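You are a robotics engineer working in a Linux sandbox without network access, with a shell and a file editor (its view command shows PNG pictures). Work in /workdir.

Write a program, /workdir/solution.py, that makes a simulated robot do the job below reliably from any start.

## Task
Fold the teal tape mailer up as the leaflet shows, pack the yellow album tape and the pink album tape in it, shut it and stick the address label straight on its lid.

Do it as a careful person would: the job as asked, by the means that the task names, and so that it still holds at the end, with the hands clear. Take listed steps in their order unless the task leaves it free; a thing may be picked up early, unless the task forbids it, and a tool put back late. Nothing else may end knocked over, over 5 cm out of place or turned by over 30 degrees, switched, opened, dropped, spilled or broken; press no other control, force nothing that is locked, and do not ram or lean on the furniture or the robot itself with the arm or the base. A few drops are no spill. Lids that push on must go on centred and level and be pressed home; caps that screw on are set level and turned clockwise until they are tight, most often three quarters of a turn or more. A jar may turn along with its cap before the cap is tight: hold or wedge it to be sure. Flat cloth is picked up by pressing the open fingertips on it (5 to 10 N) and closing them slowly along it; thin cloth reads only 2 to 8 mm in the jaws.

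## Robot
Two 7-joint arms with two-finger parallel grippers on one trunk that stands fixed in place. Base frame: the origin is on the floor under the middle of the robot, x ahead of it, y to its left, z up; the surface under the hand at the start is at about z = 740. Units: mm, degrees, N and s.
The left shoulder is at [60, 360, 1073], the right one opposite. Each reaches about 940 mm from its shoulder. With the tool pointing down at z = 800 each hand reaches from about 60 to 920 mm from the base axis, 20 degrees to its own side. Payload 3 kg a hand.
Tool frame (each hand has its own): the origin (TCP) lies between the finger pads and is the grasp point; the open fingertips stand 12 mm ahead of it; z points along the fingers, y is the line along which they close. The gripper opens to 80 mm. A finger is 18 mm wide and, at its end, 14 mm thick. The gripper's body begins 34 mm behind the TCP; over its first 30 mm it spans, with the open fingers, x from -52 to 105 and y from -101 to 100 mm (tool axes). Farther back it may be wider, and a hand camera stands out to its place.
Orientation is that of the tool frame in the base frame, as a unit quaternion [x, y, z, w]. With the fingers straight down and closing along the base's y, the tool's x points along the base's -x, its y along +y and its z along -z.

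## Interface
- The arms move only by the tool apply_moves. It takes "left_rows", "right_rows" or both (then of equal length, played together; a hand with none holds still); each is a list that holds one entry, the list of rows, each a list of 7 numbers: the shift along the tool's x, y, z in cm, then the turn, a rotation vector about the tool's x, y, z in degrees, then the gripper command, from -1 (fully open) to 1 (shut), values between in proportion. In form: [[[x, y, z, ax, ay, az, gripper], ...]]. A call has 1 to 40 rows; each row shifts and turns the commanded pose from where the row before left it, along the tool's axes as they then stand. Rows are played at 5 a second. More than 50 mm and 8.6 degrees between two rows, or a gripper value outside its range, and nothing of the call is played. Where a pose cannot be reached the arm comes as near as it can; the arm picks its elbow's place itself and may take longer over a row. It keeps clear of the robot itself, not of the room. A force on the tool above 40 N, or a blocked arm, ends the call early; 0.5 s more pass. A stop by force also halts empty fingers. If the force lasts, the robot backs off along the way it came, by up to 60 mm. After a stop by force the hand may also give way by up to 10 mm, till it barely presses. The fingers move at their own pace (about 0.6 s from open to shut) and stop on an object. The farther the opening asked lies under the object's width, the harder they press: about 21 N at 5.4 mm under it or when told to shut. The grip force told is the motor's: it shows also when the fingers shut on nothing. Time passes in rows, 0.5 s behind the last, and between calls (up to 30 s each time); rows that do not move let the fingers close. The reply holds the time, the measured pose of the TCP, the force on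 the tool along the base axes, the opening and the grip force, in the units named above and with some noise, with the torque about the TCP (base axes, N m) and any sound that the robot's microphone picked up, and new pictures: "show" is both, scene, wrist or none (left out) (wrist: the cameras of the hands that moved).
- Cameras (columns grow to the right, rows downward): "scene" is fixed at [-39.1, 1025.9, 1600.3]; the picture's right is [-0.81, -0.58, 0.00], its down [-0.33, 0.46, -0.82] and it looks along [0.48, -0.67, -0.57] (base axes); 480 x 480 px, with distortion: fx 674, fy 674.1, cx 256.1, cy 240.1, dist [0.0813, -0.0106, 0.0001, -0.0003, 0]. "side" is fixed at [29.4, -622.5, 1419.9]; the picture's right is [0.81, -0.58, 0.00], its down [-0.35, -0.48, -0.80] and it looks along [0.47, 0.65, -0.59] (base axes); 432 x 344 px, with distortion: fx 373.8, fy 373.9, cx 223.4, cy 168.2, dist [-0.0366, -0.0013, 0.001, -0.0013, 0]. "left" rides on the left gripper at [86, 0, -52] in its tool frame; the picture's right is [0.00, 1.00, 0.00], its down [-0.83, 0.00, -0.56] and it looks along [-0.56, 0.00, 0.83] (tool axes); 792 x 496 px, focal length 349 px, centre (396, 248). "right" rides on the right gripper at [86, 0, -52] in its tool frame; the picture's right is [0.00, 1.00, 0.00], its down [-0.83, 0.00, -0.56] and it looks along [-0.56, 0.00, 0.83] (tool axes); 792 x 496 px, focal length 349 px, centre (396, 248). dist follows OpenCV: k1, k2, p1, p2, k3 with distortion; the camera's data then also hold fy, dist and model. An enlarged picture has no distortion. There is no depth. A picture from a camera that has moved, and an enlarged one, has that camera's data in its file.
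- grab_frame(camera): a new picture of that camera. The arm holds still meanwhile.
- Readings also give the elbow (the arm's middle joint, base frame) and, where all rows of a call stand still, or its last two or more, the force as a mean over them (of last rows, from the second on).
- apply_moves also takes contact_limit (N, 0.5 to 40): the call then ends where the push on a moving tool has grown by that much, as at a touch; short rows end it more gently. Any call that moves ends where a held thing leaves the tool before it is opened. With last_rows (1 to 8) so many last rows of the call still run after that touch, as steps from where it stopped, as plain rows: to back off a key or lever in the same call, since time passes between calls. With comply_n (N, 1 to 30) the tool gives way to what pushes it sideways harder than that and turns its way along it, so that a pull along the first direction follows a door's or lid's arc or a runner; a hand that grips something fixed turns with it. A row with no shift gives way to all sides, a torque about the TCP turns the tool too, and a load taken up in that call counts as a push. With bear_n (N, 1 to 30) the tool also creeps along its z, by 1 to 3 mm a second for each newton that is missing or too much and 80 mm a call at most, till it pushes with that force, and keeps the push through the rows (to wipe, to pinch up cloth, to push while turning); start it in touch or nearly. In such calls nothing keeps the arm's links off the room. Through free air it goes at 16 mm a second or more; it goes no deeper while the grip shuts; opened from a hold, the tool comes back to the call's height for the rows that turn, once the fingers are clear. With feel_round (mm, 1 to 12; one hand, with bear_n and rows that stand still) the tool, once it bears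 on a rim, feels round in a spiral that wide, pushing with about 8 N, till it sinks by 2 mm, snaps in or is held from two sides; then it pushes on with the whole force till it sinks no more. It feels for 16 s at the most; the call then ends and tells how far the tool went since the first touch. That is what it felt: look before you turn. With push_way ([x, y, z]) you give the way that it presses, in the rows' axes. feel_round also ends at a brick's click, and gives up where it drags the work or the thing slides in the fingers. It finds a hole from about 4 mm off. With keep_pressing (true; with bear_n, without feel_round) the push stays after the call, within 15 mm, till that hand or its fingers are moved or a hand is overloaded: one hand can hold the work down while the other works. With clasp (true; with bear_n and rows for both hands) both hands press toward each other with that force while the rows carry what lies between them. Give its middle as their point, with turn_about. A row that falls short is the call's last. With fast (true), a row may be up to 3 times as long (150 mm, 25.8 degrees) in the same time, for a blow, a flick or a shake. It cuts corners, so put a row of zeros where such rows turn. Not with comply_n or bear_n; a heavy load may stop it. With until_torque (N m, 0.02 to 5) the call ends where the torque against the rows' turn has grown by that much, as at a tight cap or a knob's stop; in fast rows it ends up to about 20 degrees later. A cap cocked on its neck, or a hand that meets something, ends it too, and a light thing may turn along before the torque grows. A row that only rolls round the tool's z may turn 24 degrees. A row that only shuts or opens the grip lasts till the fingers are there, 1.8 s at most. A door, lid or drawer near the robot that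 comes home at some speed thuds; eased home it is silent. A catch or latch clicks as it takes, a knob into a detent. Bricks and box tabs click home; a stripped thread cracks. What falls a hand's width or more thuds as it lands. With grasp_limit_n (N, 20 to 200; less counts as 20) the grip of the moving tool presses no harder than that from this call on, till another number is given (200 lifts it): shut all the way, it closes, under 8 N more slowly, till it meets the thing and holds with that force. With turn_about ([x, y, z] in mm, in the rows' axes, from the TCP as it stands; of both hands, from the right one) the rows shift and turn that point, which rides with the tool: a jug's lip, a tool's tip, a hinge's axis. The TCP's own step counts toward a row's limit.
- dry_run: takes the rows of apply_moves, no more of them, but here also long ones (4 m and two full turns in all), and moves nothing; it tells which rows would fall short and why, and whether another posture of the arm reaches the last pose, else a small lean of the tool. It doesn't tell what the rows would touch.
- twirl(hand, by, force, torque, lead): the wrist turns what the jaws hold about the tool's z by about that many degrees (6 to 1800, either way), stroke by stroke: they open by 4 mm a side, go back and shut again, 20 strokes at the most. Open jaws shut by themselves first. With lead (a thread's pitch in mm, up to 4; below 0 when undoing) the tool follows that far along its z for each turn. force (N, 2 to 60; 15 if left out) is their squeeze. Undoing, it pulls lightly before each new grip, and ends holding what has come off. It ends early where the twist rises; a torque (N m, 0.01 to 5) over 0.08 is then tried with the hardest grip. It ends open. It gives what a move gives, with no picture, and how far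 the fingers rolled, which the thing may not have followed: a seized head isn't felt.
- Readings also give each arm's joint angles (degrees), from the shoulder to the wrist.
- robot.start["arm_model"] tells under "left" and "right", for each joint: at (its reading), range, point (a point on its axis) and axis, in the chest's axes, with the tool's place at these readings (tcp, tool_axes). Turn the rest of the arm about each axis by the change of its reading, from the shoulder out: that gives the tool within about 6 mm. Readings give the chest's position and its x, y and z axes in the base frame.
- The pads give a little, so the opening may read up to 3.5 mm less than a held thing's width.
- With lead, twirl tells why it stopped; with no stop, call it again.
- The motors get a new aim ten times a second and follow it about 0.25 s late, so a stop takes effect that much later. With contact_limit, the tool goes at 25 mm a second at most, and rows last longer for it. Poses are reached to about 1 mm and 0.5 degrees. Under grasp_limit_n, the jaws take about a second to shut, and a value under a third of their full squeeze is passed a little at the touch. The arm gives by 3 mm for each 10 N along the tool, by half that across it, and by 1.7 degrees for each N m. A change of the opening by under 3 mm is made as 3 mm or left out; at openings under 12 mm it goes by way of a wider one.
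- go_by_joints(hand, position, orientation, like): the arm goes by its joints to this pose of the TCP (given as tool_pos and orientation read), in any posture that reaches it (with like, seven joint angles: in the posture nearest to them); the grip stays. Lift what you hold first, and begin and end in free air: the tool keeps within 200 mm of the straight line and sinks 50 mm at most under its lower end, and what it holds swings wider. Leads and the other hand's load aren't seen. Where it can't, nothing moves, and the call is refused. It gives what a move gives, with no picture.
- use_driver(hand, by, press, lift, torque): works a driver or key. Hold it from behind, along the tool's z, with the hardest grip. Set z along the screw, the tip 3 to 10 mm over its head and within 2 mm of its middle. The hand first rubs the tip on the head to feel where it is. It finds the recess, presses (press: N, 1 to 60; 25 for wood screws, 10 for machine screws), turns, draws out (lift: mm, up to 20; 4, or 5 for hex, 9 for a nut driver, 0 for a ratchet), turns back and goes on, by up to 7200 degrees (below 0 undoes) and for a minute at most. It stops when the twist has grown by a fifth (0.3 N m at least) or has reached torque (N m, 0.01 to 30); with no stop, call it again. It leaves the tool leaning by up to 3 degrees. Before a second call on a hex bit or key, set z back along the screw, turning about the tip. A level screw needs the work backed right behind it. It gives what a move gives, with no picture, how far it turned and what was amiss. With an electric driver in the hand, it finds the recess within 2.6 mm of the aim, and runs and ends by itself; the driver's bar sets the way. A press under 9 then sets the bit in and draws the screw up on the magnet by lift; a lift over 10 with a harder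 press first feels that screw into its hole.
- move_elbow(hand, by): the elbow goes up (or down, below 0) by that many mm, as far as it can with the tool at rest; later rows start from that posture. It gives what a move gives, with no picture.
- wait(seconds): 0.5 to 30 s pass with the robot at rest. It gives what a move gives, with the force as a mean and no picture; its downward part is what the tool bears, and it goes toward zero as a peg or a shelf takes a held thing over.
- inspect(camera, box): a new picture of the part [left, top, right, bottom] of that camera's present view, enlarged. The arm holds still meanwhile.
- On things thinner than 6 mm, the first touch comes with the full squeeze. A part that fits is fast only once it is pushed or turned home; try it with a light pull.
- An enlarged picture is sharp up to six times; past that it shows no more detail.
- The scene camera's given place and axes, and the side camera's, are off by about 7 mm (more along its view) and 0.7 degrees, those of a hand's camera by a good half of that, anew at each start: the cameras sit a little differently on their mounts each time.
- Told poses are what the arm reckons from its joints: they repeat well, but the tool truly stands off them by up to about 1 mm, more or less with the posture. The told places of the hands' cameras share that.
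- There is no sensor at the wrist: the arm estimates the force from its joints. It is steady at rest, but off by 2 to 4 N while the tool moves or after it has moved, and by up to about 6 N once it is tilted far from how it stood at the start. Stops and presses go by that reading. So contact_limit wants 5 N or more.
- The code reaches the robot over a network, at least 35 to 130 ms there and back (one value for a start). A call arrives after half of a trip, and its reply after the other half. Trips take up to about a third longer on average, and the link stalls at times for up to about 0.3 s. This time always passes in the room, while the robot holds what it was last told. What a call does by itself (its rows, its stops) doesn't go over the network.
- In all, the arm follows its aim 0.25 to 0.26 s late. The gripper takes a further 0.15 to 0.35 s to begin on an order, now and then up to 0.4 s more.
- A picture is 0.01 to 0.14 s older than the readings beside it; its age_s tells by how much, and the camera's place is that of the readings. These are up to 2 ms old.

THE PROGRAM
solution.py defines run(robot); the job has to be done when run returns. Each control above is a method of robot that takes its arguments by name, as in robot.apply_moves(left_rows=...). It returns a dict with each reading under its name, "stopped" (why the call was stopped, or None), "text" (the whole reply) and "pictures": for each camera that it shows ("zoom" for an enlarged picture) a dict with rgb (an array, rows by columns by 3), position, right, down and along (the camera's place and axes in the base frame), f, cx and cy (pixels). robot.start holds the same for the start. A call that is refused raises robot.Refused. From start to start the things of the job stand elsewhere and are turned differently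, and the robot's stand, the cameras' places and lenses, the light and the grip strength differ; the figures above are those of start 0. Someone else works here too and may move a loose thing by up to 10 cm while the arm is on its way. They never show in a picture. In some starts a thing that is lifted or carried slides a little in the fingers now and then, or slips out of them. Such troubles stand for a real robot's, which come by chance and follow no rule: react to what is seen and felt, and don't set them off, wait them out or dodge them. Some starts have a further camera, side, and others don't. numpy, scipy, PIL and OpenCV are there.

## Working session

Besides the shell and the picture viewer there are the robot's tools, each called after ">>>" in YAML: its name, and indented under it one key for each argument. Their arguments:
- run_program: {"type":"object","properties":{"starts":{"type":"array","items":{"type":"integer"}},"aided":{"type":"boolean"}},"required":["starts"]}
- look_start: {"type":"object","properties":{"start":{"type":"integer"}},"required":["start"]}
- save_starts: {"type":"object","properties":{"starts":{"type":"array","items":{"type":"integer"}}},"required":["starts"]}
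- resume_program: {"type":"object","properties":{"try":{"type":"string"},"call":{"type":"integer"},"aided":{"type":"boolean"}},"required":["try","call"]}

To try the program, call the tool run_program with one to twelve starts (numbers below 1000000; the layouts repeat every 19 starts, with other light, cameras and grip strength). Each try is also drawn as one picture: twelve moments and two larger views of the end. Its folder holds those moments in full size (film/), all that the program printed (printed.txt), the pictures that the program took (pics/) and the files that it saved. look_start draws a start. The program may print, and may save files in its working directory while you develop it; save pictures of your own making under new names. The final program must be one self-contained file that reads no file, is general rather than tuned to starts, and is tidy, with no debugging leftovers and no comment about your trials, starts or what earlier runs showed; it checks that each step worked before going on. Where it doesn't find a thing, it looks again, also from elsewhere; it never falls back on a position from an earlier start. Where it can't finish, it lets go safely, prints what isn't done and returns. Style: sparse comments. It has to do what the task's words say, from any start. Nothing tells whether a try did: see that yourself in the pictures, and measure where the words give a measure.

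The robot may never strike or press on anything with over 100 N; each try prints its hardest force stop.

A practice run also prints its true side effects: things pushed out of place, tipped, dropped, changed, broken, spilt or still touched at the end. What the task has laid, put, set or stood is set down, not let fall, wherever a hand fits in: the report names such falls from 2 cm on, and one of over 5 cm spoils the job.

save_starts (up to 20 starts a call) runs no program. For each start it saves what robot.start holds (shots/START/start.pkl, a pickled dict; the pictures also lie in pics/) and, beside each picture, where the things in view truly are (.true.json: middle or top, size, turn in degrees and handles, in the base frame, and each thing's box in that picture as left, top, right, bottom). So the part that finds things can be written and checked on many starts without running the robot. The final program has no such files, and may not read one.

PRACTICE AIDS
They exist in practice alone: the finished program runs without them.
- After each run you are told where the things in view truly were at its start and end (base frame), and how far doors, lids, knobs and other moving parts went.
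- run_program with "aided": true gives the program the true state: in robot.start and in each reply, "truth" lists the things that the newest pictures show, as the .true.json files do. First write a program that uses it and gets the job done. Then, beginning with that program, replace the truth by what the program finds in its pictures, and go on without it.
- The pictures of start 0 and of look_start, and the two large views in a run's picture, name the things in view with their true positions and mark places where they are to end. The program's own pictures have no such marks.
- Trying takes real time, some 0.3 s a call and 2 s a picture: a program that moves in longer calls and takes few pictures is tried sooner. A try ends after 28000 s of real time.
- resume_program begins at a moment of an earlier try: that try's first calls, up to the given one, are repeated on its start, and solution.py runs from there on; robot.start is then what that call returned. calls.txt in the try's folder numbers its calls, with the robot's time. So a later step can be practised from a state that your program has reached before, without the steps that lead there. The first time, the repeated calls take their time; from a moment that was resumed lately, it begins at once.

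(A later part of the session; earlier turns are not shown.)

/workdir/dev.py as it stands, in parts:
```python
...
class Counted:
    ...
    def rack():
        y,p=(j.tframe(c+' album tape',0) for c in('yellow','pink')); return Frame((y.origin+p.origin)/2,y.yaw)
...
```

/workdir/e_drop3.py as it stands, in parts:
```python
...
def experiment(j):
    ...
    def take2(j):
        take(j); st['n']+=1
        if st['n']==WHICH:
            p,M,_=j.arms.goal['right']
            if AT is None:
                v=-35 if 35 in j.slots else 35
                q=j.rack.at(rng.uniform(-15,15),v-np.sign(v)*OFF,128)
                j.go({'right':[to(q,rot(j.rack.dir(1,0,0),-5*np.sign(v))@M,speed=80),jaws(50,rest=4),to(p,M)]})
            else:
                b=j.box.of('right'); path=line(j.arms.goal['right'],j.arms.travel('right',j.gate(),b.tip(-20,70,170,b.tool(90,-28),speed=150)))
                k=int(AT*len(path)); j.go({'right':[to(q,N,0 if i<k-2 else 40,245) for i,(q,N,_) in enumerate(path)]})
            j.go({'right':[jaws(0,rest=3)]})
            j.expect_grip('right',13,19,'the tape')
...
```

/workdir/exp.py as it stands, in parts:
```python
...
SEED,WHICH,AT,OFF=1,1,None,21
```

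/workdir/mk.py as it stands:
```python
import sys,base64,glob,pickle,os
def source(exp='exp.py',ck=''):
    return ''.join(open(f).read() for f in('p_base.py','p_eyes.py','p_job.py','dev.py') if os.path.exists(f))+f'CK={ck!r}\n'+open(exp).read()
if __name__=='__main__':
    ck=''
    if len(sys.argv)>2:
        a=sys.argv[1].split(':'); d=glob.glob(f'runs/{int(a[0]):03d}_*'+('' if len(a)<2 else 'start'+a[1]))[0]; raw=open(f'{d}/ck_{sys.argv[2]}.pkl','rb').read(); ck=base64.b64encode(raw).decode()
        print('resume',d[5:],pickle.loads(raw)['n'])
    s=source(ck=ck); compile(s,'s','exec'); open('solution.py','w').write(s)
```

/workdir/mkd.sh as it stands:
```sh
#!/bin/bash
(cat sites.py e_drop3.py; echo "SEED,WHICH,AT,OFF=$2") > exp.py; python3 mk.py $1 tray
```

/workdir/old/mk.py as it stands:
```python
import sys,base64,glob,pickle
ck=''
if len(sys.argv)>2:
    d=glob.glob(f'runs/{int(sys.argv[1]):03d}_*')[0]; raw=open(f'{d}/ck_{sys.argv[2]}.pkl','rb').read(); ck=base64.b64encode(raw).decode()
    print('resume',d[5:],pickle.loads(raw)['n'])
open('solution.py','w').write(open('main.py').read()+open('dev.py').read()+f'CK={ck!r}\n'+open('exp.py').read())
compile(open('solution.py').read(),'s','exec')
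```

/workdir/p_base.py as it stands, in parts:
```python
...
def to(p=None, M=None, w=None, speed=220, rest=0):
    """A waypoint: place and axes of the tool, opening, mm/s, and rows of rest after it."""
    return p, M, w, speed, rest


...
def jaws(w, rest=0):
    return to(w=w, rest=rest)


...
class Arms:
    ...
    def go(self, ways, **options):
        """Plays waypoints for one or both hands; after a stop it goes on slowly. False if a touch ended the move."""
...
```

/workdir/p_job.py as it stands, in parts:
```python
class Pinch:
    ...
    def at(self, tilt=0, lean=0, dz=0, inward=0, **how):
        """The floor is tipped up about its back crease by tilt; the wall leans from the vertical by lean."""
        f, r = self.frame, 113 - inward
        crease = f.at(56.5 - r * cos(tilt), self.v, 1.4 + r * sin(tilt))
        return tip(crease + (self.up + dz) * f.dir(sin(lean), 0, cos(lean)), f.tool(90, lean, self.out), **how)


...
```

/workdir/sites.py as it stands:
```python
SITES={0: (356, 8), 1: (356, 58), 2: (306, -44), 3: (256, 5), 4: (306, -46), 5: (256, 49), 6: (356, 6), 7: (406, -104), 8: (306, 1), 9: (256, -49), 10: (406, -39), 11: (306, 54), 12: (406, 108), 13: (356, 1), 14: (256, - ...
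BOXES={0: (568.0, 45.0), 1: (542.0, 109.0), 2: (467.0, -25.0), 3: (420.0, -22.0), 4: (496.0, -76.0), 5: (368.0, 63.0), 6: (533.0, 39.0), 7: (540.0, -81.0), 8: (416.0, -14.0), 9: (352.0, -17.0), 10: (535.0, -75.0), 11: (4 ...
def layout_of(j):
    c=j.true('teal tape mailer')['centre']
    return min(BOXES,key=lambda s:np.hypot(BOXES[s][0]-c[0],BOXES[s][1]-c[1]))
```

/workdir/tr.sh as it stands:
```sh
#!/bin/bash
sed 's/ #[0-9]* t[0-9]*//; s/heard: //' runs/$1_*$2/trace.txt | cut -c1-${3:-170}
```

```bash
cd /workdir; ./tr.sh 121 183 150 | grep -v '^w\|^c68\|^tuck\|^bent\|^palm' | tail -50
```

```text
  > the mailer 0.75 (480,145,0) err(1.7,0.6,0.5)
  > the holder with the tapes 1.00 (605,-234,71) err(-1.8,0.4,0.5)
  > close tapes 0.81 1.00 (605,-235,71) err(-0.5,0.7,0.4)
tape R(89,-368,63.7) F(2,-0,0) w16.8 box(-2,-1,1) y-0 t0 rwt=81
again: the tape is not in the right hand L(-83,194,324.9) F(0,1,0) w80.0 R(89,-368,149.6) F(1,-0,-1) w0.0 box(-2,-1,1) y-0 t0 lwt=85 rwt=81
  > the mailer 0.76 (480,145,0) err(1.5,0.6,0.5)
  > filled 0.00
  > change 0.63 (662,-273,66)
TRUE [('y', [-9, -12, 42], 0, 59), ('p', [-2, -41, 44], 0, 76)] [-18. -67.   0.]
  > the holder with the tapes 1.00 (605,-234,71)
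  > close tapes 0.78 0.70 (601,-237,71)
  ! 127 stopped in row 5 (right hand): the force on the tool changed by as much as was asked; the 
tape R(153,-390,79.6) F(0,0,2) w0.0 box(-2,-1,1) y-0 t0 lid=-5 lwt=85
again: the tape is not in the right hand L(-83,194,324.9) F(-0,1,1) w80.0 R(153,-390,79.6) F(0,0,2) w0.0 box(-2,-1,1) y-0 t0 lid=-5 lwt=85
  > the mailer 0.75 (480,144,0) err(1.8,0.5,0.5)
  > the holder with the tapes 1.00 (602,-233,71)
  > close tapes 0.78 0.78 (601,-236,71)
  ! 141 stopped in row 5 (right hand): the force on the tool changed by as much as was asked; the 
tape R(153,-390,79.7) F(1,0,2) w0.0 box(-2,-0,1) y-0 t0 lid=-5 lwt=85
again: the tape is not in the right hand L(-83,194,324.9) F(-1,2,1) w80.0 R(153,-390,79.7) F(1,0,2) w0.0 box(-2,-0,1) y-0 t0 lid=-5 lwt=85
fail L(-83,194,324.9) F(-1,2,1) w80.0 R(153,-390,79.7) F(1,0,2) w0.0 box(-2,-0,1) y-0 t0 lid=-5 lwt=85
```

```bash
cd /workdir; python3 - <<'E'
s=open('e_drop3.py').read()
old="            if AT is None:\n"
new="""            if AT=='mid':
                j.go({'right':[to(j.rack.at(OFF,3,162),M),to(j.rack.at(OFF,3,82),M,speed=60),jaws(21,rest=4),to(j.rack.at(OFF,3,162),M,speed=80)]})
            elif AT is None:
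"""
s=s.replace(old,new)
open('e_drop3.py','w').write(s)
E
./mkd.sh 114:183 "1,1,'mid',-8"
```

```text
resume 114_start183 98
```

>>> resume_program:
  try: "114_start183"
  call: 98
  aided: true

```text
start 183: the program ran to its end; ended at 455 s after 104 calls; force stops 0; side effects: none; picture: runs/122_start183/film.png
truly, at the start (base frame, mm): teal tape mailer middle [551.0, 123.0, 741.0], turned -100.0 degrees; yellow album tape middle [571.0, -224.0, 783.0], turned -109.0 degrees; teal tape mailer inside top [554.0, 123.0, 743.0], turned -100.0 degrees; pink album tape middle [637.0, -247.0, 783.0], turned -109.0 degrees; address label middle [545.0, 454.0, 815.0], turned -82.0 degrees; tape holder middle [604.0, -236.0, 751.0], turned -109.0 degrees; teal tape mailer right inner wall middle [518.0, -60.0, 741.0], turned to 0.0 degrees (shut 90.0, open 0.0); pickup leaflet middle [826.0, -270.0, 873.0], turned 90.0 degrees; teal tape mailer right back ear middle [615.0, 0.0, 741.0], turned to 0.0 degrees (shut 90.0, open 0.0); teal tape mailer right wall top middle [524.0, -27.0, 741.0], turned to 0.0 degrees (shut 90.0, open 0.0); power tube middle [635.0, -407.0, 794.0], turned -90.0 degrees; teal tape mailer right lid wing middle [703.0, -5.0, 741.0], turned to 0.0 degrees (shut 90.0, open 0.0); teal tape mailer right outer wall middle [530.0, 6.0, 741.0], turned to -0.0 degrees (shut 90.0, open 0.0); preamp tube middle [570.0, -407.0, 780.0], turned -90.0 degrees; teal tape mailer left front ear middle [486.0, 247.0, 741.0], turned to -0.0 degrees (shut 90.0, open 0.0); teal tape mailer left outer wall middle [571.0, 240.0, 741.0], turned to -0.0 degrees (shut 90.0, open 0.0)
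truly, at the end (base frame, mm): teal tape mailer middle [478.0, 68.0, 741.0], turned -90.0 degrees; teal tape mailer inside top [482.0, 68.0, 743.0], turned -90.0 degrees; address label middle [545.0, 454.0, 815.0], turned -82.0 degrees; teal tape mailer right wall top middle [478.0, -17.0, 803.0], turned to 80.6 degrees (shut 90.0, open 0.0); teal tape mailer right outer wall middle [478.0, -21.0, 772.0], turned to 89.6 degrees (shut 90.0, open 0.0); teal tape mailer right lid wing middle [479.0, -6.0, 778.0], turned to 96.9 degrees (shut 90.0, open 0.0); teal tape mailer right inner wall middle [478.0, -14.0, 774.0], turned to 98.6 degrees (shut 90.0, open 0.0); teal tape mailer left wall top middle [477.0, 153.0, 803.0], turned to 84.8 degrees (shut 90.0, open 0.0); teal tape mailer lid middle [478.0, 68.0, 800.0], turned to 91.5 degrees (shut 90.0, open 0.0); teal tape mailer left outer wall middle [477.0, 156.0, 772.0], turned to 89.6 degrees (shut 90.0, open 0.0); teal tape mailer front wall middle [421.0, 67.0, 772.0], turned to 89.3 degrees (shut 90.0, open 0.0); teal tape mailer left inner wall middle [477.0, 149.0, 773.0], turned to 94.5 degrees (shut 90.0, open 0.0); teal tape mailer left lid wing middle [478.0, 142.0, 778.0], turned to 97.3 degrees (shut 90.0, open 0.0); teal tape mailer tuck flap middle [424.0, 68.0, 771.0], turned to 88.1 degrees (shut 90.0, open 0.0); label feeder middle [583.0, 459.0, 777.0], turned -82.0 degrees; teal tape mailer back wall middle [534.0, 68.0, 772.0], turned to 90.9 degrees (shut 90.0, open 0.0)
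truly, parts that move: teal tape mailer right inner wall turns from 90 (shut) to 0 (open) degrees: 0 at the start, 0 to 98.6 on the way, 98.6 at the end; teal tape mailer right back ear turns from 90 (shut) to 0 (open) degrees: 0 at the start, 0 to 0 on the way, 0 at the end; teal tape mailer right wall top turns from 90 (shut) to 0 (open) degrees: 0 at the start, 0 to 80.7 on the way, 80.6 at the end; teal tape mailer right lid wing turns from 90 (shut) to 0 (open) degrees: 0 at the start, -0.3 to 167 on the way, 96.9 at the end; teal tape mailer right outer wall turns from 90 (shut) to 0 (open) degrees: -0 at the start, -0 to 90.4 on the way, 89.6 at the end; teal tape mailer left front ear turns from 90 (shut) to 0 (open) degrees: -0 at the start, -0 to 89.5 on the way, 89.5 at the end; teal tape mailer left outer wall turns from 90 (shut) to 0 (open) degrees: -0 at the start, -0 to 89.6 on the way, 89.6 at the end; teal tape mailer left lid wing turns from 90 (shut) to 0 (open) degrees: -1.3 at the start, -1.3 to 167.8 on the way, 97.3 at the end
Trying again: the tape is not in the right hand.
end t455 box(-0,-1,1) y-0 t0 lid=92 liw=94 llw=97 lwt=85 riw=99 rlw=97 rwt=81 tuck=88
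```

```bash
cd /workdir; ./tr.sh 122 183 150 | grep -v '^w\|^c68\|^tuck\|^bent\|^palm' | tail -50
```

```text
  > the mailer 0.75 (480,145,0) err(1.7,0.6,0.5)
  > the holder with the tapes 1.00 (605,-234,71) err(-1.8,0.4,0.4)
  > close tapes 0.81 1.00 (605,-235,71) err(-0.6,0.7,0.4)
tape R(89,-368,63.7) F(2,1,1) w16.8 box(-2,-1,1) y-0 t0 rwt=81
again: the tape is not in the right hand L(-83,194,324.9) F(-1,2,0) w80.0 R(116,-386,149.6) F(1,1,-1) w0.0 box(-2,-1,1) y-0 t0 lid=-5 lwt=85
  > the mailer 0.76 (480,144,0) err(1.7,0.3,0.4)
  > filled 0.00
  > change 0.71 (620,-243,60)
TRUE [('y', [-10, 4, 43], 0, 90), ('p', [-2, -34, 43], 0, 90)] [ -4. -17.   0.]
  > the holder with the tapes 1.00 (605,-234,71)
  > close tapes 0.32 1.00 (605,-236,71)
tape R(156,-391,63.9) F(1,0,0) w16.8 box(-2,-0,1) y-0 t0 lid=-5 lwt=85
  > follow mailer 0.50 (480,144,0) err(1.9,-0.2,0.2)
in R(10,0,54.2) F(-1,1,-1) w16.8 box(-2,-0,1) y-0 t0 lid=-5 liw=94 lwt=85 riw=98 rwt=81 ~P(21,-2,37)y-90t124
out R(-87,-276,324.8) F(2,-0,-1) w80.0 box(-1,-0,1) y-0 t0 lid=-5 liw=94 lwt=85 riw=98 rwt=81 ~P(-5,-2,11)y-90t180
  > filled 0.51
  > the mailer 0.77 (480,145,0) err(1.3,0.7,0.2)
  > filled 0.00
  > change 0.09 (501,123,108)
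TRUE [('y', [-10, 4, 43], 0, 90), ('p', [314, 244, 11], 19, 180)] None
  > loose False 0 [-1.  2.  3. -2. -1.  1.] 0.73 (608,-235,70)
  > loose False 0 [-11.   8.   9.   1.   1.   1.] 0.91 (608,-235,70)
  > loose True 0 [-1. -3. -3.  0.  0.  1.] 0.67 (608,-239,70)
  > loose True 0 [-2. -9.  1. 11. -7.  6.] 0.68 (608,-239,70)
  > loose False 8 [-1.  2.  0. -0.  0.  1.] 0.81 (601,-242,70)
  > loose False 8 [-2.  4.  1.  1.  1.  1.] 0.91 (601,-242,70)
  > loose False 22 [ 4. -3. -1. -0. -0.  1.] 0.66 (589,-246,70)
  > loose False 22 [  6.  -6. -13.   1.   1.   1.] 0.91 (589,-246,70)
  > loose True 22 [-2.  2. -1.  1. -0.  1.] 0.59 (593,-238,70)
  > loose True 22 [ -0.  -2. -12.  -8.  -1.   1.] 0.81 (593,-238,70)
TRUE [('y', [-10, 4, 43], 0, 90), ('p', [314, 244, 11], 19, 180)]
SEEN False [-10.   4.  44.]
picked R(117,-388,64.9) F(-0,0,0) w16.8 box(-1,-1,1) y-0 t0 lwt=85 ~P(-5,-3,11)y-90t180
  > follow mailer 0.45 (481,144,0) err(2.0,-0.3,0.2)
in R(-4,0,67.0) F(-1,2,-1) w16.8 box(-1,-1,1) y-0 t0 lid=-5 liw=94 lwt=85 riw=98 rwt=81 ~P(-6,-3,11)y-90t180 ~Y(12,1,51)y-89t133
out R(-87,-276,325.2) F(1,-2,-1) w80.0 box(1,-2,1) y1 t0 lid=-5 liw=94 lwt=85 rwt=81 ~P(-10,-3,11)y-90t180 ~Y(18,-1,28)y-89t180
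  > filled 0.51
packed box(1,-2,1) y1 t0 lid=-5 liw=94 lwt=85 rwt=81 ~P(-10,-3,11)y-90t180 ~Y(18,-1,28)y-89t180
  > the mailer 0.67 (482,144,1) err(1.1,1.3,-0.2)
take L(-58,56,45.7) F(-2,1,1) w2.8 box(-1,-1,1) y0 t0 lid=-5 liw=94 lwt=85 riw=98 rwt=81 ~P(-12,-2,11)y-92t180 ~Y(16,-1,28)y-91t180
slid L(-57,55,45.8) F(-1,2,2) w2.8 box(0,-1,2) y0 t0 lid=-5 liw=94 lwt=85 riw=99 rlw=97 ~P(-10,-2,12)y-91t180 ~Y(18,-1,29)y-90t180
lean R(-0,-90,62.6) F(0,-6,15) w80.0 box(0,-1,1) y0 t0 lid=-5 liw=94 lwt=85 riw=99 rlw=97 rwt=81 ~P(-10,-2,11)y-91t180 ~Y(18,0,28)y-90t180
let go box(0,-1,1) y0 t0 lid=-5 liw=94 lwt=85 riw=99 rlw=97 rwt=81 ~P(-10,-2,11)y-91t180 ~Y(18,0,28)y-90t180
creased L(17,30,244.3) F(-2,0,0) w79.6 box(0,1,1) y0 t0 lid=-3 liw=94 llw=97 lwt=85 riw=99 rlw=97 rwt=81 tuck=47 ~P(-10,0,11)y-91t180 ~Y(18,2,28)y-90t
shut L(-52,28,62.8) F(-4,3,16) w79.2 box(0,2,1) y0 t0 lid=92 liw=94 llw=97 lwt=85 riw=99 rlw=97 rwt=81 tuck=88 ~P(-11,0,11)y-91t180 ~Y(17,2,28)y-90t18
closed box(0,2,1) y0 t0 lid=92 liw=94 llw=97 lwt=85 riw=99 rlw=97 rwt=81 tuck=88 ~P(-11,0,11)y-91t180 ~Y(17,2,28)y-90t180
  > the mailer 0.87 (478,69,0) err(0.3,0.6,0.5)
  > ajar -0.09
end box(-0,-1,1) y-0 t0 lid=92 liw=94 llw=97 lwt=85 riw=99 rlw=97 rwt=81 tuck=88
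```

```bash
cd /workdir; cat fin.py; python3 fin.py; wc solution.py; grep -n '#' solution.py; grep -n -i 'truth\|open(\|MOCK\|pickle\|start [0-9]' solution.py; python3 -m py_compile solution.py && echo ok; python3 -m pyflakes solution.py 2>&1 | head; awk 'length>150' solution.py | wc -l; cat keep.sh sum.sh; df -h /workdir | tail -1
```

```text
import re,ast
src=''
for f in ('p_base.py','p_eyes.py','p_job.py'):
    t=''.join(l for l in open(f) if not l.rstrip().endswith('#D'))
    src=(src.rstrip('\n')+'\n\n\n' if src else '')+t.strip('\n')+'\n'
assert not re.search(r'MOCK|\.tell\(|\.seen\(|\.mark\(|\.note\(|#D|truth|open\(',src)
compile(src,'s','exec'); open('solution.py','w').write(src); open('final_latest.py','w').write(src)
tree=ast.parse(src)
names=[n.id for n in ast.walk(tree) if isinstance(n,ast.Name) and isinstance(n.ctx,ast.Load)]+[n.attr for n in ast.walk(tree) if isinstance(n,ast.Attribute) and isinstance(n.ctx,ast.Load)]
for n in ast.walk(tree):
    if isinstance(n,(ast.FunctionDef,ast.ClassDef)):
        if n.name not in names and n.name not in('run','__init__'): print('unused def',n.name)
    if isinstance(n,ast.FunctionDef):
        loads={m.id for m in ast.walk(n) if isinstance(m,ast.Name) and isinstance(m.ctx,ast.Load)}
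        stores={m.id for m in ast.walk(n) if isinstance(m,ast.Name) and isinstance(m.ctx,ast.Store)}|{a.arg for a in n.args.args}
        u=stores-loads-{'_','self'}
        if u: print('unused in',n.name,u)
for n in tree.body:
    if isinstance(n,ast.Assign):
        for m in ast.walk(n.targets[0]):
            if isinstance(m,ast.Name) and m.id not in names: print('unused global',m.id)
print(len(src.split('\n')),'lines; longest',max(map(len,src.split('\n'))))
unused in teal {'b'}
unused in wood {'b'}
1199 lines; longest 145
 1198  7858 60923 solution.py
228:# ---- seeing
298:    before = None  # an earlier view, whose edges do not count
462:    # ---- finding things
507:    # ---- front and back wall
550:        for z in (0, 1.1, 2):  # the table's edge may be in the way
646:    # ---- ears and side walls
788:    # ---- tapes
952:            if fallen and self.slots and self.on_holder(fallen):  # it is hemmed in until the other tape is gone
970:    # ---- wings, tuck flap and lid
1038:        for tuck in (114, 118, 122):  # a tuck flap that is not bent enough lands on the front wall
1075:    # ---- label
ok
python3.13: No module named pyflakes
0
#!/bin/bash
for d in runs/$1_*; do n=$(basename $d); mkdir -p data/$n; cp -r $d/pics/* data/$n/ 2>/dev/null; cp $d/known.pkl $d/snaps.pkl data/$n/ 2>/dev/null; done
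#!/bin/bash
for d in runs/$1_*; do echo "== ${d#runs/} L$(( ${d##*start} % 19 )) $(grep -c '^press' $d/trace.txt)pr $(grep -c '^sq0' $d/trace.txt)sq $(grep '^c68' $d/trace.txt | cut -d' ' -f2 | tr '\n' ' ')"; grep -E '^  !|^again|^fail|moved|> change' $d/trace.txt | grep -v 'changed by as much' | sed 's/stopped in //; s/ #[0-9]* t[0-9]*//' | cut -c1-${2:-130}; done
/dev/vda        252G  9.9G   72G  13% /
```

>>> run_program:
  starts: [200,201,202,203,204,205,206,207,208,209,210,211]
  aided: false

```text
start 200: the program ran to its end; ended at 524 s after 224 calls; force stops 0; side effects: none; picture: runs/123_start200/film.png
truly, at the start (base frame, mm): teal tape mailer middle [535.0, -75.0, 741.0], turned -73.0 degrees; yellow album tape middle [633.0, -379.0, 783.0], turned 94.0 degrees; teal tape mailer inside top [539.0, -74.0, 743.0], turned -73.0 degrees; pink album tape middle [563.0, -385.0, 783.0], turned 94.0 degrees; address label middle [546.0, 353.0, 815.0], turned -122.0 degrees; mailer leaflet middle [808.0, 342.0, 873.0], turned -90.0 degrees; tape holder middle [598.0, -382.0, 751.0], turned 94.0 degrees; label feeder middle [578.0, 333.0, 777.0], turned -122.0 degrees; power tube middle [635.0, -557.0, 794.0], turned -90.0 degrees; preamp tube middle [570.0, -557.0, 780.0], turned -90.0 degrees; teal tape mailer left lid wing middle [672.0, 70.0, 741.0], turned to 0.0 degrees (shut 90.0, open 0.0); teal tape mailer right inner wall middle [589.0, -254.0, 741.0], turned to 0.0 degrees (shut 90.0, open 0.0); teal tape mailer left back ear middle [586.0, 55.0, 741.0], turned to 0.0 degrees (shut 90.0, open 0.0); pickup leaflet middle [826.0, -420.0, 873.0], turned 90.0 degrees; rectifier tube middle [635.0, -615.0, 788.0], turned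 -90.0 degrees; preamp tube middle [570.0, -615.0, 780.0], turned -90.0 degrees
truly, at the end (base frame, mm): teal tape mailer middle [475.0, -46.0, 741.0], turned -90.0 degrees; teal tape mailer inside top [479.0, -45.0, 743.0], turned -90.0 degrees; address label middle [478.0, -63.0, 802.0], turned -90.0 degrees; teal tape mailer right wall top middle [475.0, -131.0, 803.0], turned to 87.2 degrees (shut 90.0, open 0.0); teal tape mailer left wall top middle [475.0, 40.0, 803.0], turned to 82.8 degrees (shut 90.0, open 0.0); teal tape mailer right front ear middle [444.0, -131.0, 771.0], turned to 89.5 degrees (shut 90.0, open 0.0); teal tape mailer left front ear middle [443.0, 40.0, 771.0], turned to 89.5 degrees (shut 90.0, open 0.0); teal tape mailer right outer wall middle [475.0, -134.0, 772.0], turned to 89.6 degrees (shut 90.0, open 0.0); teal tape mailer left outer wall middle [475.0, 43.0, 772.0], turned to 89.6 degrees (shut 90.0, open 0.0); teal tape mailer right lid wing middle [476.0, -119.0, 778.0], turned to 98.3 degrees (shut 90.0, open 0.0); teal tape mailer left lid wing middle [476.0, 28.0, 778.0], turned to 99.3 degrees (shut 90.0, open 0.0); teal tape mailer left inner wall middle [475.0, 36.0, 773.0], turned to 96.4 degrees (shut 90.0, open 0.0); teal tape mailer right inner wall middle [475.0, -127.0, 773.0], turned to 92.1 degrees (shut 90.0, open 0.0); teal tape mailer right back ear middle [506.0, -131.0, 770.0], turned to 89.5 degrees (shut 90.0, open 0.0); teal tape mailer left back ear middle [506.0, 40.0, 770.0], turned to 89.5 degrees (shut 90.0, open 0.0); teal tape mailer lid middle [476.0, -46.0, 800.0], turned to 91.5 degrees (shut 90.0, open 0.0)
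truly, parts that move: teal tape mailer left lid wing turns from 90 (shut) to 0 (open) degrees: 0 at the start, -4.5 to 170.5 on the way, 99.3 at the end; teal tape mailer right inner wall turns from 90 (shut) to 0 (open) degrees: 0 at the start, 0 to 120.3 on the way, 92.1 at the end; teal tape mailer left back ear turns from 90 (shut) to 0 (open) degrees: 0 at the start, 0 to 129.6 on the way, 89.5 at the end; teal tape mailer right front ear turns from 90 (shut) to 0 (open) degrees: -0 at the start, -0 to 144.1 on the way, 89.5 at the end; teal tape mailer front wall turns from 90 (shut) to 0 (open) degrees: 0 at the start, -30.9 to 92.4 on the way, 89.3 at the end; teal tape mailer left inner wall turns from 90 (shut) to 0 (open) degrees: 0 at the start, 0 to 117.4 on the way, 96.4 at the end; teal tape mailer right outer wall turns from 90 (shut) to 0 (open) degrees: -0 at the start, -0.8 to 100.9 on the way, 89.6 at the end; teal tape mailer right wall top turns from 90 (shut) to 0 (open) degrees: 0 at the start, 0 to 87.4 on the way, 87.2 at the end
The mailer is folded, packed, shut and labelled.

start 201: the program ran to its end; ended at 504 s after 216 calls; force stops 0; side effects: none; picture: runs/123_start201/film.png
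truly, at the start (base frame, mm): teal tape mailer middle [433.0, 53.0, 741.0], turned -90.0 degrees; yellow album tape middle [542.0, -268.0, 783.0], turned 139.0 degrees; teal tape mailer inside top [437.0, 53.0, 743.0], turned -90.0 degrees; pink album tape middle [496.0, -321.0, 783.0], turned 139.0 degrees; address label middle [489.0, 433.0, 815.0], turned -112.0 degrees; pickup leaflet middle [726.0, -320.0, 873.0], turned 90.0 degrees; mailer leaflet middle [726.0, 430.0, 873.0], turned -91.0 degrees; label feeder middle [524.0, 418.0, 777.0], turned -112.0 degrees; teal tape mailer left lid wing middle [607.0, 152.0, 741.0], turned to 0.0 degrees (shut 90.0, open 0.0); teal tape mailer left back ear middle [519.0, 162.0, 741.0], turned to 0.0 degrees (shut 90.0, open 0.0); teal tape mailer left inner wall middle [434.0, 239.0, 741.0], turned to 0.0 degrees (shut 90.0, open 0.0); tape holder middle [519.0, -294.0, 751.0], turned 139.0 degrees; teal tape mailer left wall top middle [434.0, 206.0, 741.0], turned to 0.0 degrees (shut 90.0, open 0.0); teal tape mailer left outer wall middle [434.0, 172.0, 741.0], turned to -0.0 degrees (shut 90.0, open 0.0); power tube middle [535.0, -457.0, 794.0], turned -90.0 degrees; teal tape mailer lid middle [606.0, 52.0, 741.0], turned to -0.0 degrees (shut 90.0, open 0.0)
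truly, at the end (base frame, mm): teal tape mailer middle [437.0, 23.0, 741.0], turned -90.0 degrees; yellow album tape middle [448.0, 23.0, 751.0], turned 89.0 degrees; teal tape mailer inside top [441.0, 23.0, 743.0], turned -90.0 degrees; pink album tape middle [449.0, 23.0, 768.0], turned 91.0 degrees; address label middle [438.0, 3.0, 802.0], turned -90.0 degrees; teal tape mailer right wall top middle [438.0, -62.0, 803.0], turned to 82.5 degrees (shut 90.0, open 0.0); teal tape mailer left wall top middle [437.0, 108.0, 803.0], turned to 83.8 degrees (shut 90.0, open 0.0); teal tape mailer right outer wall middle [438.0, -66.0, 772.0], turned to 89.6 degrees (shut 90.0, open 0.0); teal tape mailer right front ear middle [406.0, -62.0, 771.0], turned to 89.5 degrees (shut 90.0, open 0.0); teal tape mailer right lid wing middle [439.0, -51.0, 778.0], turned to 97.6 degrees (shut 90.0, open 0.0); teal tape mailer right inner wall middle [438.0, -58.0, 773.0], turned to 96.8 degrees (shut 90.0, open 0.0); teal tape mailer right back ear middle [469.0, -62.0, 770.0], turned to 89.5 degrees (shut 90.0, open 0.0); teal tape mailer lid middle [438.0, 23.0, 800.0], turned to 91.5 degrees (shut 90.0, open 0.0); label feeder middle [524.0, 418.0, 777.0], turned -112.0 degrees; teal tape mailer left outer wall middle [437.0, 111.0, 772.0], turned to 89.6 degrees (shut 90.0, open 0.0); teal tape mailer left front ear middle [405.0, 108.0, 771.0], turned to 89.5 degrees (shut 90.0, open 0.0)
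truly, parts that move: teal tape mailer left lid wing turns from 90 (shut) to 0 (open) degrees: 0 at the start, -3.3 to 167.4 on the way, 97.2 at the end; teal tape mailer left back ear turns from 90 (shut) to 0 (open) degrees: 0 at the start, 0 to 128.9 on the way, 89.5 at the end; teal tape mailer left inner wall turns from 90 (shut) to 0 (open) degrees: 0 at the start, 0 to 117 on the way, 95.5 at the end; teal tape mailer left wall top turns from 90 (shut) to 0 (open) degrees: 0 at the start, 0 to 99.1 on the way, 83.8 at the end; teal tape mailer left outer wall turns from 90 (shut) to 0 (open) degrees: -0 at the start, -0.1 to 90.4 on the way, 89.6 at the end; teal tape mailer lid turns from 90 (shut) to 0 (open) degrees: -0 at the start, -6.6 to 91.5 on the way, 91.5 at the end; teal tape mailer right lid wing turns from 90 (shut) to 0 (open) degrees: 0 at the start, 0 to 166.6 on the way, 97.6 at the end; teal tape mailer left front ear turns from 90 (shut) to 0 (open) degrees: -0 at the start, -0.2 to 152.2 on the way, 89.5 at the end
The mailer is folded, packed, shut and labelled.

start 202: the program ran to its end; ended at 509 s after 212 calls; force stops 0; side effects: none; picture: runs/123_start202/film.png
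truly, at the start (base frame, mm): teal tape mailer middle [551.0, 123.0, 741.0], turned -100.0 degrees; yellow album tape middle [571.0, -224.0, 783.0], turned -109.0 degrees; teal tape mailer inside top [554.0, 123.0, 743.0], turned -100.0 degrees; pink album tape middle [637.0, -247.0, 783.0], turned -109.0 degrees; address label middle [545.0, 454.0, 815.0], turned -82.0 degrees; tape holder middle [604.0, -236.0, 751.0], turned -109.0 degrees; power tube middle [635.0, -407.0, 794.0], turned -90.0 degrees; preamp tube middle [570.0, -407.0, 780.0], turned -90.0 degrees; teal tape mailer left front ear middle [486.0, 247.0, 741.0], turned to -0.0 degrees (shut 90.0, open 0.0); teal tape mailer front wall middle [465.0, 139.0, 741.0], turned to 0.0 degrees (shut 90.0, open 0.0); pickup leaflet middle [826.0, -270.0, 873.0], turned 90.0 degrees; teal tape mailer left outer wall middle [571.0, 240.0, 741.0], turned to -0.0 degrees (shut 90.0, open 0.0); teal tape mailer left wall top middle [577.0, 274.0, 741.0], turned to 0.0 degrees (shut 90.0, open 0.0); rectifier tube middle [635.0, -465.0, 788.0], turned -90.0 degrees; teal tape mailer left inner wall middle [583.0, 307.0, 741.0], turned to 0.0 degrees (shut 90.0, open 0.0); preamp tube middle [570.0, -465.0, 780.0], turned -90.0 degrees
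truly, at the end (base frame, mm): teal tape mailer middle [476.0, 67.0, 741.0], turned -90.0 degrees; yellow album tape middle [485.0, 65.0, 751.0], turned -87.0 degrees; teal tape mailer inside top [480.0, 67.0, 743.0], turned -90.0 degrees; pink album tape middle [491.0, 66.0, 768.0], turned -92.0 degrees; address label middle [478.0, 48.0, 802.0], turned -90.0 degrees; teal tape mailer right wall top middle [476.0, -18.0, 803.0], turned to 80.2 degrees (shut 90.0, open 0.0); teal tape mailer right outer wall middle [476.0, -22.0, 772.0], turned to 89.6 degrees (shut 90.0, open 0.0); teal tape mailer right lid wing middle [477.0, -7.0, 778.0], turned to 98.2 degrees (shut 90.0, open 0.0); teal tape mailer right inner wall middle [476.0, -14.0, 774.0], turned to 99.0 degrees (shut 90.0, open 0.0); teal tape mailer left wall top middle [476.0, 152.0, 803.0], turned to 84.9 degrees (shut 90.0, open 0.0); teal tape mailer right back ear middle [507.0, -18.0, 770.0], turned to 89.5 degrees (shut 90.0, open 0.0); teal tape mailer lid middle [477.0, 67.0, 800.0], turned to 91.5 degrees (shut 90.0, open 0.0); teal tape mailer left front ear middle [444.0, 152.0, 771.0], turned to 89.5 degrees (shut 90.0, open 0.0); teal tape mailer left outer wall middle [476.0, 155.0, 772.0], turned to 89.6 degrees (shut 90.0, open 0.0); teal tape mailer left inner wall middle [476.0, 148.0, 773.0], turned to 94.4 degrees (shut 90.0, open 0.0); teal tape mailer left lid wing middle [477.0, 140.0, 778.0], turned to 98.9 degrees (shut 90.0, open 0.0)
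truly, parts that move: teal tape mailer left front ear turns from 90 (shut) to 0 (open) degrees: -0 at the start, -0 to 151.9 on the way, 89.5 at the end; teal tape mailer front wall turns from 90 (shut) to 0 (open) degrees: 0 at the start, -31.5 to 92.4 on the way, 89.3 at the end; teal tape mailer left outer wall turns from 90 (shut) to 0 (open) degrees: -0 at the start, -0 to 90.4 on the way, 89.6 at the end; teal tape mailer left wall top turns from 90 (shut) to 0 (open) degrees: 0 at the start, 0 to 99 on the way, 84.9 at the end; teal tape mailer left inner wall turns from 90 (shut) to 0 (open) degrees: 0 at the start, 0 to 118.8 on the way, 94.4 at the end; teal tape mailer left back ear turns from 90 (shut) to 0 (open) degrees: 0 at the start, 0 to 132.5 on the way, 89.5 at the end; teal tape mailer right inner wall turns from 90 (shut) to 0 (open) degrees: 0 at the start, 0 to 120 on the way, 99 at the end; teal tape mailer right front ear turns from 90 (shut) to 0 (open) degrees: -0 at the start, -0 to 141 on the way, 89.5 at the end
The mailer is folded, packed, shut and labelled.

start 203: the program ran to its end; ended at 505 s after 238 calls; force stops 0; side effects: none; picture: runs/123_start203/film.png
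truly, at the start (base frame, mm): teal tape mailer middle [436.0, 10.0, 741.0], turned -91.0 degrees; yellow album tape middle [579.0, -417.0, 783.0], turned 18.0 degrees; teal tape mailer inside top [440.0, 10.0, 743.0], turned -91.0 degrees; pink album tape middle [557.0, -350.0, 783.0], turned 18.0 degrees; address label middle [460.0, 348.0, 815.0], turned -95.0 degrees; teal tape mailer left lid wing middle [611.0, 106.0, 741.0], turned to 0.0 degrees (shut 90.0, open 0.0); teal tape mailer left back ear middle [523.0, 118.0, 741.0], turned to 0.0 degrees (shut 90.0, open 0.0); teal tape mailer lid middle [608.0, 7.0, 741.0], turned to -0.0 degrees (shut 90.0, open 0.0); teal tape mailer back wall middle [523.0, 8.0, 741.0], turned to -0.0 degrees (shut 90.0, open 0.0); teal tape mailer tuck flap middle [690.0, 5.0, 741.0], turned to -0.0 degrees (shut 90.0, open 0.0); teal tape mailer left outer wall middle [438.0, 129.0, 741.0], turned to -0.0 degrees (shut 90.0, open 0.0); teal tape mailer left wall top middle [438.0, 162.0, 741.0], turned to 0.0 degrees (shut 90.0, open 0.0); teal tape mailer left inner wall middle [439.0, 196.0, 741.0], turned to 0.0 degrees (shut 90.0, open 0.0); label feeder middle [497.0, 344.0, 777.0], turned -95.0 degrees; mailer leaflet middle [759.0, 382.0, 873.0], turned -83.0 degrees; tape holder middle [568.0, -384.0, 751.0], turned 18.0 degrees
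truly, at the end (base frame, mm): teal tape mailer middle [437.0, 4.0, 741.0], turned -90.0 degrees; yellow album tape middle [444.0, 4.0, 751.0], turned 92.0 degrees; teal tape mailer inside top [441.0, 4.0, 743.0], turned -90.0 degrees; pink album tape middle [438.0, 5.0, 768.0], turned 90.0 degrees; address label middle [439.0, -13.0, 802.0], turned -90.0 degrees; teal tape mailer left wall top middle [438.0, 89.0, 803.0], turned to 82.2 degrees (shut 90.0, open 0.0); teal tape mailer right wall top middle [437.0, -81.0, 803.0], turned to 81.0 degrees (shut 90.0, open 0.0); label feeder middle [497.0, 344.0, 777.0], turned -95.0 degrees; teal tape mailer left outer wall middle [438.0, 93.0, 772.0], turned to 89.6 degrees (shut 90.0, open 0.0); teal tape mailer left front ear middle [406.0, 89.0, 771.0], turned to 89.5 degrees (shut 90.0, open 0.0); teal tape mailer right outer wall middle [437.0, -84.0, 772.0], turned to 89.6 degrees (shut 90.0, open 0.0); teal tape mailer left lid wing middle [438.0, 78.0, 778.0], turned to 98.6 degrees (shut 90.0, open 0.0); teal tape mailer right front ear middle [405.0, -81.0, 771.0], turned to 89.5 degrees (shut 90.0, open 0.0); teal tape mailer left inner wall middle [438.0, 85.0, 773.0], turned to 97.1 degrees (shut 90.0, open 0.0); teal tape mailer right lid wing middle [438.0, -70.0, 778.0], turned to 97.8 degrees (shut 90.0, open 0.0); teal tape mailer right inner wall middle [437.0, -77.0, 774.0], turned to 98.2 degrees (shut 90.0, open 0.0)
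truly, parts that move: teal tape mailer left lid wing turns from 90 (shut) to 0 (open) degrees: 0 at the start, -3.8 to 170.2 on the way, 98.6 at the end; teal tape mailer left back ear turns from 90 (shut) to 0 (open) degrees: 0 at the start, 0 to 133.5 on the way, 89.5 at the end; teal tape mailer lid turns from 90 (shut) to 0 (open) degrees: -0 at the start, -4.3 to 91.5 on the way, 91.5 at the end; teal tape mailer back wall turns from 90 (shut) to 0 (open) degrees: -0 at the start, -0 to 136.3 on the way, 90.9 at the end; teal tape mailer tuck flap turns from 90 (shut) to 0 (open) degrees: -0 at the start, -1.4 to 108.8 on the way, 88.1 at the end; teal tape mailer left outer wall turns from 90 (shut) to 0 (open) degrees: -0 at the start, -0.1 to 90.4 on the way, 89.6 at the end; teal tape mailer left wall top turns from 90 (shut) to 0 (open) degrees: 0 at the start, 0 to 99 on the way, 82.2 at the end; teal tape mailer left inner wall turns from 90 (shut) to 0 (open) degrees: 0 at the start, 0 to 119 on the way, 97.1 at the end
The mailer is folded, packed, shut and labelled.

start 204: the program ran to its end; ended at 514 s after 214 calls; force stops 0; side effects: none; picture: runs/123_start204/film.png
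truly, at the start (base frame, mm): teal tape mailer middle [408.0, -47.0, 741.0], turned -116.0 degrees; yellow album tape middle [348.0, -454.0, 783.0], turned -178.0 degrees; teal tape mailer inside top [411.0, -49.0, 743.0], turned -116.0 degrees; pink album tape middle [351.0, -524.0, 783.0], turned -178.0 degrees; address label middle [405.0, 247.0, 815.0], turned -102.0 degrees; teal tape mailer left back ear middle [533.0, 13.0, 741.0], turned to 0.0 degrees (shut 90.0, open 0.0); teal tape mailer left lid wing middle [607.0, -35.0, 741.0], turned to 0.0 degrees (shut 90.0, open 0.0); teal tape mailer left wall top middle [475.0, 90.0, 741.0], turned to 0.0 degrees (shut 90.0, open 0.0); teal tape mailer left outer wall middle [460.0, 59.0, 741.0], turned to -0.0 degrees (shut 90.0, open 0.0); teal tape mailer left inner wall middle [490.0, 120.0, 741.0], turned to 0.0 degrees (shut 90.0, open 0.0); tape holder middle [350.0, -489.0, 751.0], turned -178.0 degrees; teal tape mailer back wall middle [486.0, -86.0, 741.0], turned to -0.0 degrees (shut 90.0, open 0.0); teal tape mailer lid middle [563.0, -124.0, 741.0], turned to -0.0 degrees (shut 90.0, open 0.0); teal tape mailer tuck flap middle [636.0, -160.0, 741.0], turned to -0.0 degrees (shut 90.0, open 0.0); mailer leaflet middle [689.0, 285.0, 873.0], turned -90.0 degrees; preamp tube middle [420.0, -607.0, 780.0], turned -90.0 degrees
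truly, at the end (base frame, mm): teal tape mailer middle [419.0, -44.0, 741.0], turned -90.0 degrees; yellow album tape middle [427.0, -43.0, 751.0], turned -91.0 degrees; pink album tape middle [430.0, -42.0, 768.0], turned -88.0 degrees; address label middle [419.0, -61.0, 802.0], turned -89.0 degrees; teal tape mailer left wall top middle [419.0, 42.0, 803.0], turned to 84.8 degrees (shut 90.0, open 0.0); teal tape mailer left lid wing middle [420.0, 31.0, 778.0], turned to 96.4 degrees (shut 90.0, open 0.0); teal tape mailer left outer wall middle [419.0, 45.0, 772.0], turned to 89.6 degrees (shut 90.0, open 0.0); label feeder middle [442.0, 239.0, 777.0], turned -102.0 degrees; teal tape mailer left inner wall middle [419.0, 38.0, 773.0], turned to 94.5 degrees (shut 90.0, open 0.0); teal tape mailer left front ear middle [387.0, 41.0, 771.0], turned to 89.5 degrees (shut 90.0, open 0.0); teal tape mailer left back ear middle [450.0, 42.0, 770.0], turned to 89.5 degrees (shut 90.0, open 0.0); teal tape mailer lid middle [420.0, -44.0, 800.0], turned to 91.5 degrees (shut 90.0, open 0.0); teal tape mailer right wall top middle [420.0, -129.0, 803.0], turned to 80.0 degrees (shut 90.0, open 0.0); teal tape mailer front wall middle [362.0, -44.0, 772.0], turned to 89.3 degrees (shut 90.0, open 0.0); teal tape mailer tuck flap middle [366.0, -44.0, 771.0], turned to 88.1 degrees (shut 90.0, open 0.0); teal tape mailer back wall middle [475.0, -43.0, 772.0], turned to 90.9 degrees (shut 90.0, open 0.0)
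truly, parts that move: teal tape mailer left back ear turns from 90 (shut) to 0 (open) degrees: 0 at the start, 0 to 128.9 on the way, 89.5 at the end; teal tape mailer left lid wing turns from 90 (shut) to 0 (open) degrees: 0 at the start, -5.3 to 167.1 on the way, 96.4 at the end; teal tape mailer left wall top turns from 90 (shut) to 0 (open) degrees: 0 at the start, 0 to 99 on the way, 84.8 at the end; teal tape mailer left outer wall turns from 90 (shut) to 0 (open) degrees: -0 at the start, -0 to 90.4 on the way, 89.6 at the end; teal tape mailer left inner wall turns from 90 (shut) to 0 (open) degrees: 0 at the start, 0 to 110.9 on the way, 94.5 at the end; teal tape mailer back wall turns from 90 (shut) to 0 (open) degrees: -0 at the start, -0 to 136.3 on the way, 90.9 at the end; teal tape mailer lid turns from 90 (shut) to 0 (open) degrees: -0 at the start, -3.9 to 91.5 on the way, 91.5 at the end; teal tape mailer tuck flap turns from 90 (shut) to 0 (open) degrees: -0 at the start, -1.3 to 109.2 on the way, 88.1 at the end
The mailer is folded, packed, shut and labelled.

start 205: the program ran to its end; ended at 540 s after 217 calls; force stops 0; side effects: none; picture: runs/123_start205/film.png
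truly, at the start (base frame, mm): teal tape mailer middle [386.0, -57.0, 741.0], turned -97.0 degrees; yellow album tape middle [417.0, -445.0, 783.0], turned 135.0 degrees; teal tape mailer inside top [390.0, -57.0, 743.0], turned -97.0 degrees; pink album tape middle [367.0, -494.0, 783.0], turned 135.0 degrees; address label middle [274.0, 281.0, 815.0], turned -69.0 degrees; teal tape mailer left back ear middle [485.0, 42.0, 741.0], turned to 0.0 degrees (shut 90.0, open 0.0); teal tape mailer left outer wall middle [401.0, 61.0, 741.0], turned to -0.0 degrees (shut 90.0, open 0.0); teal tape mailer left wall top middle [405.0, 95.0, 741.0], turned to 0.0 degrees (shut 90.0, open 0.0); teal tape mailer left lid wing middle [570.0, 21.0, 741.0], turned to 0.0 degrees (shut 90.0, open 0.0); teal tape mailer left inner wall middle [409.0, 128.0, 741.0], turned to 0.0 degrees (shut 90.0, open 0.0); teal tape mailer back wall middle [473.0, -67.0, 741.0], turned to -0.0 degrees (shut 90.0, open 0.0); teal tape mailer lid middle [558.0, -78.0, 741.0], turned to -0.0 degrees (shut 90.0, open 0.0); teal tape mailer left front ear middle [315.0, 63.0, 741.0], turned to -0.0 degrees (shut 90.0, open 0.0); mailer leaflet middle [595.0, 274.0, 873.0], turned -88.0 degrees; pickup leaflet middle [626.0, -470.0, 873.0], turned 90.0 degrees; teal tape mailer front wall middle [300.0, -46.0, 741.0], turned to 0.0 degrees (shut 90.0, open 0.0)
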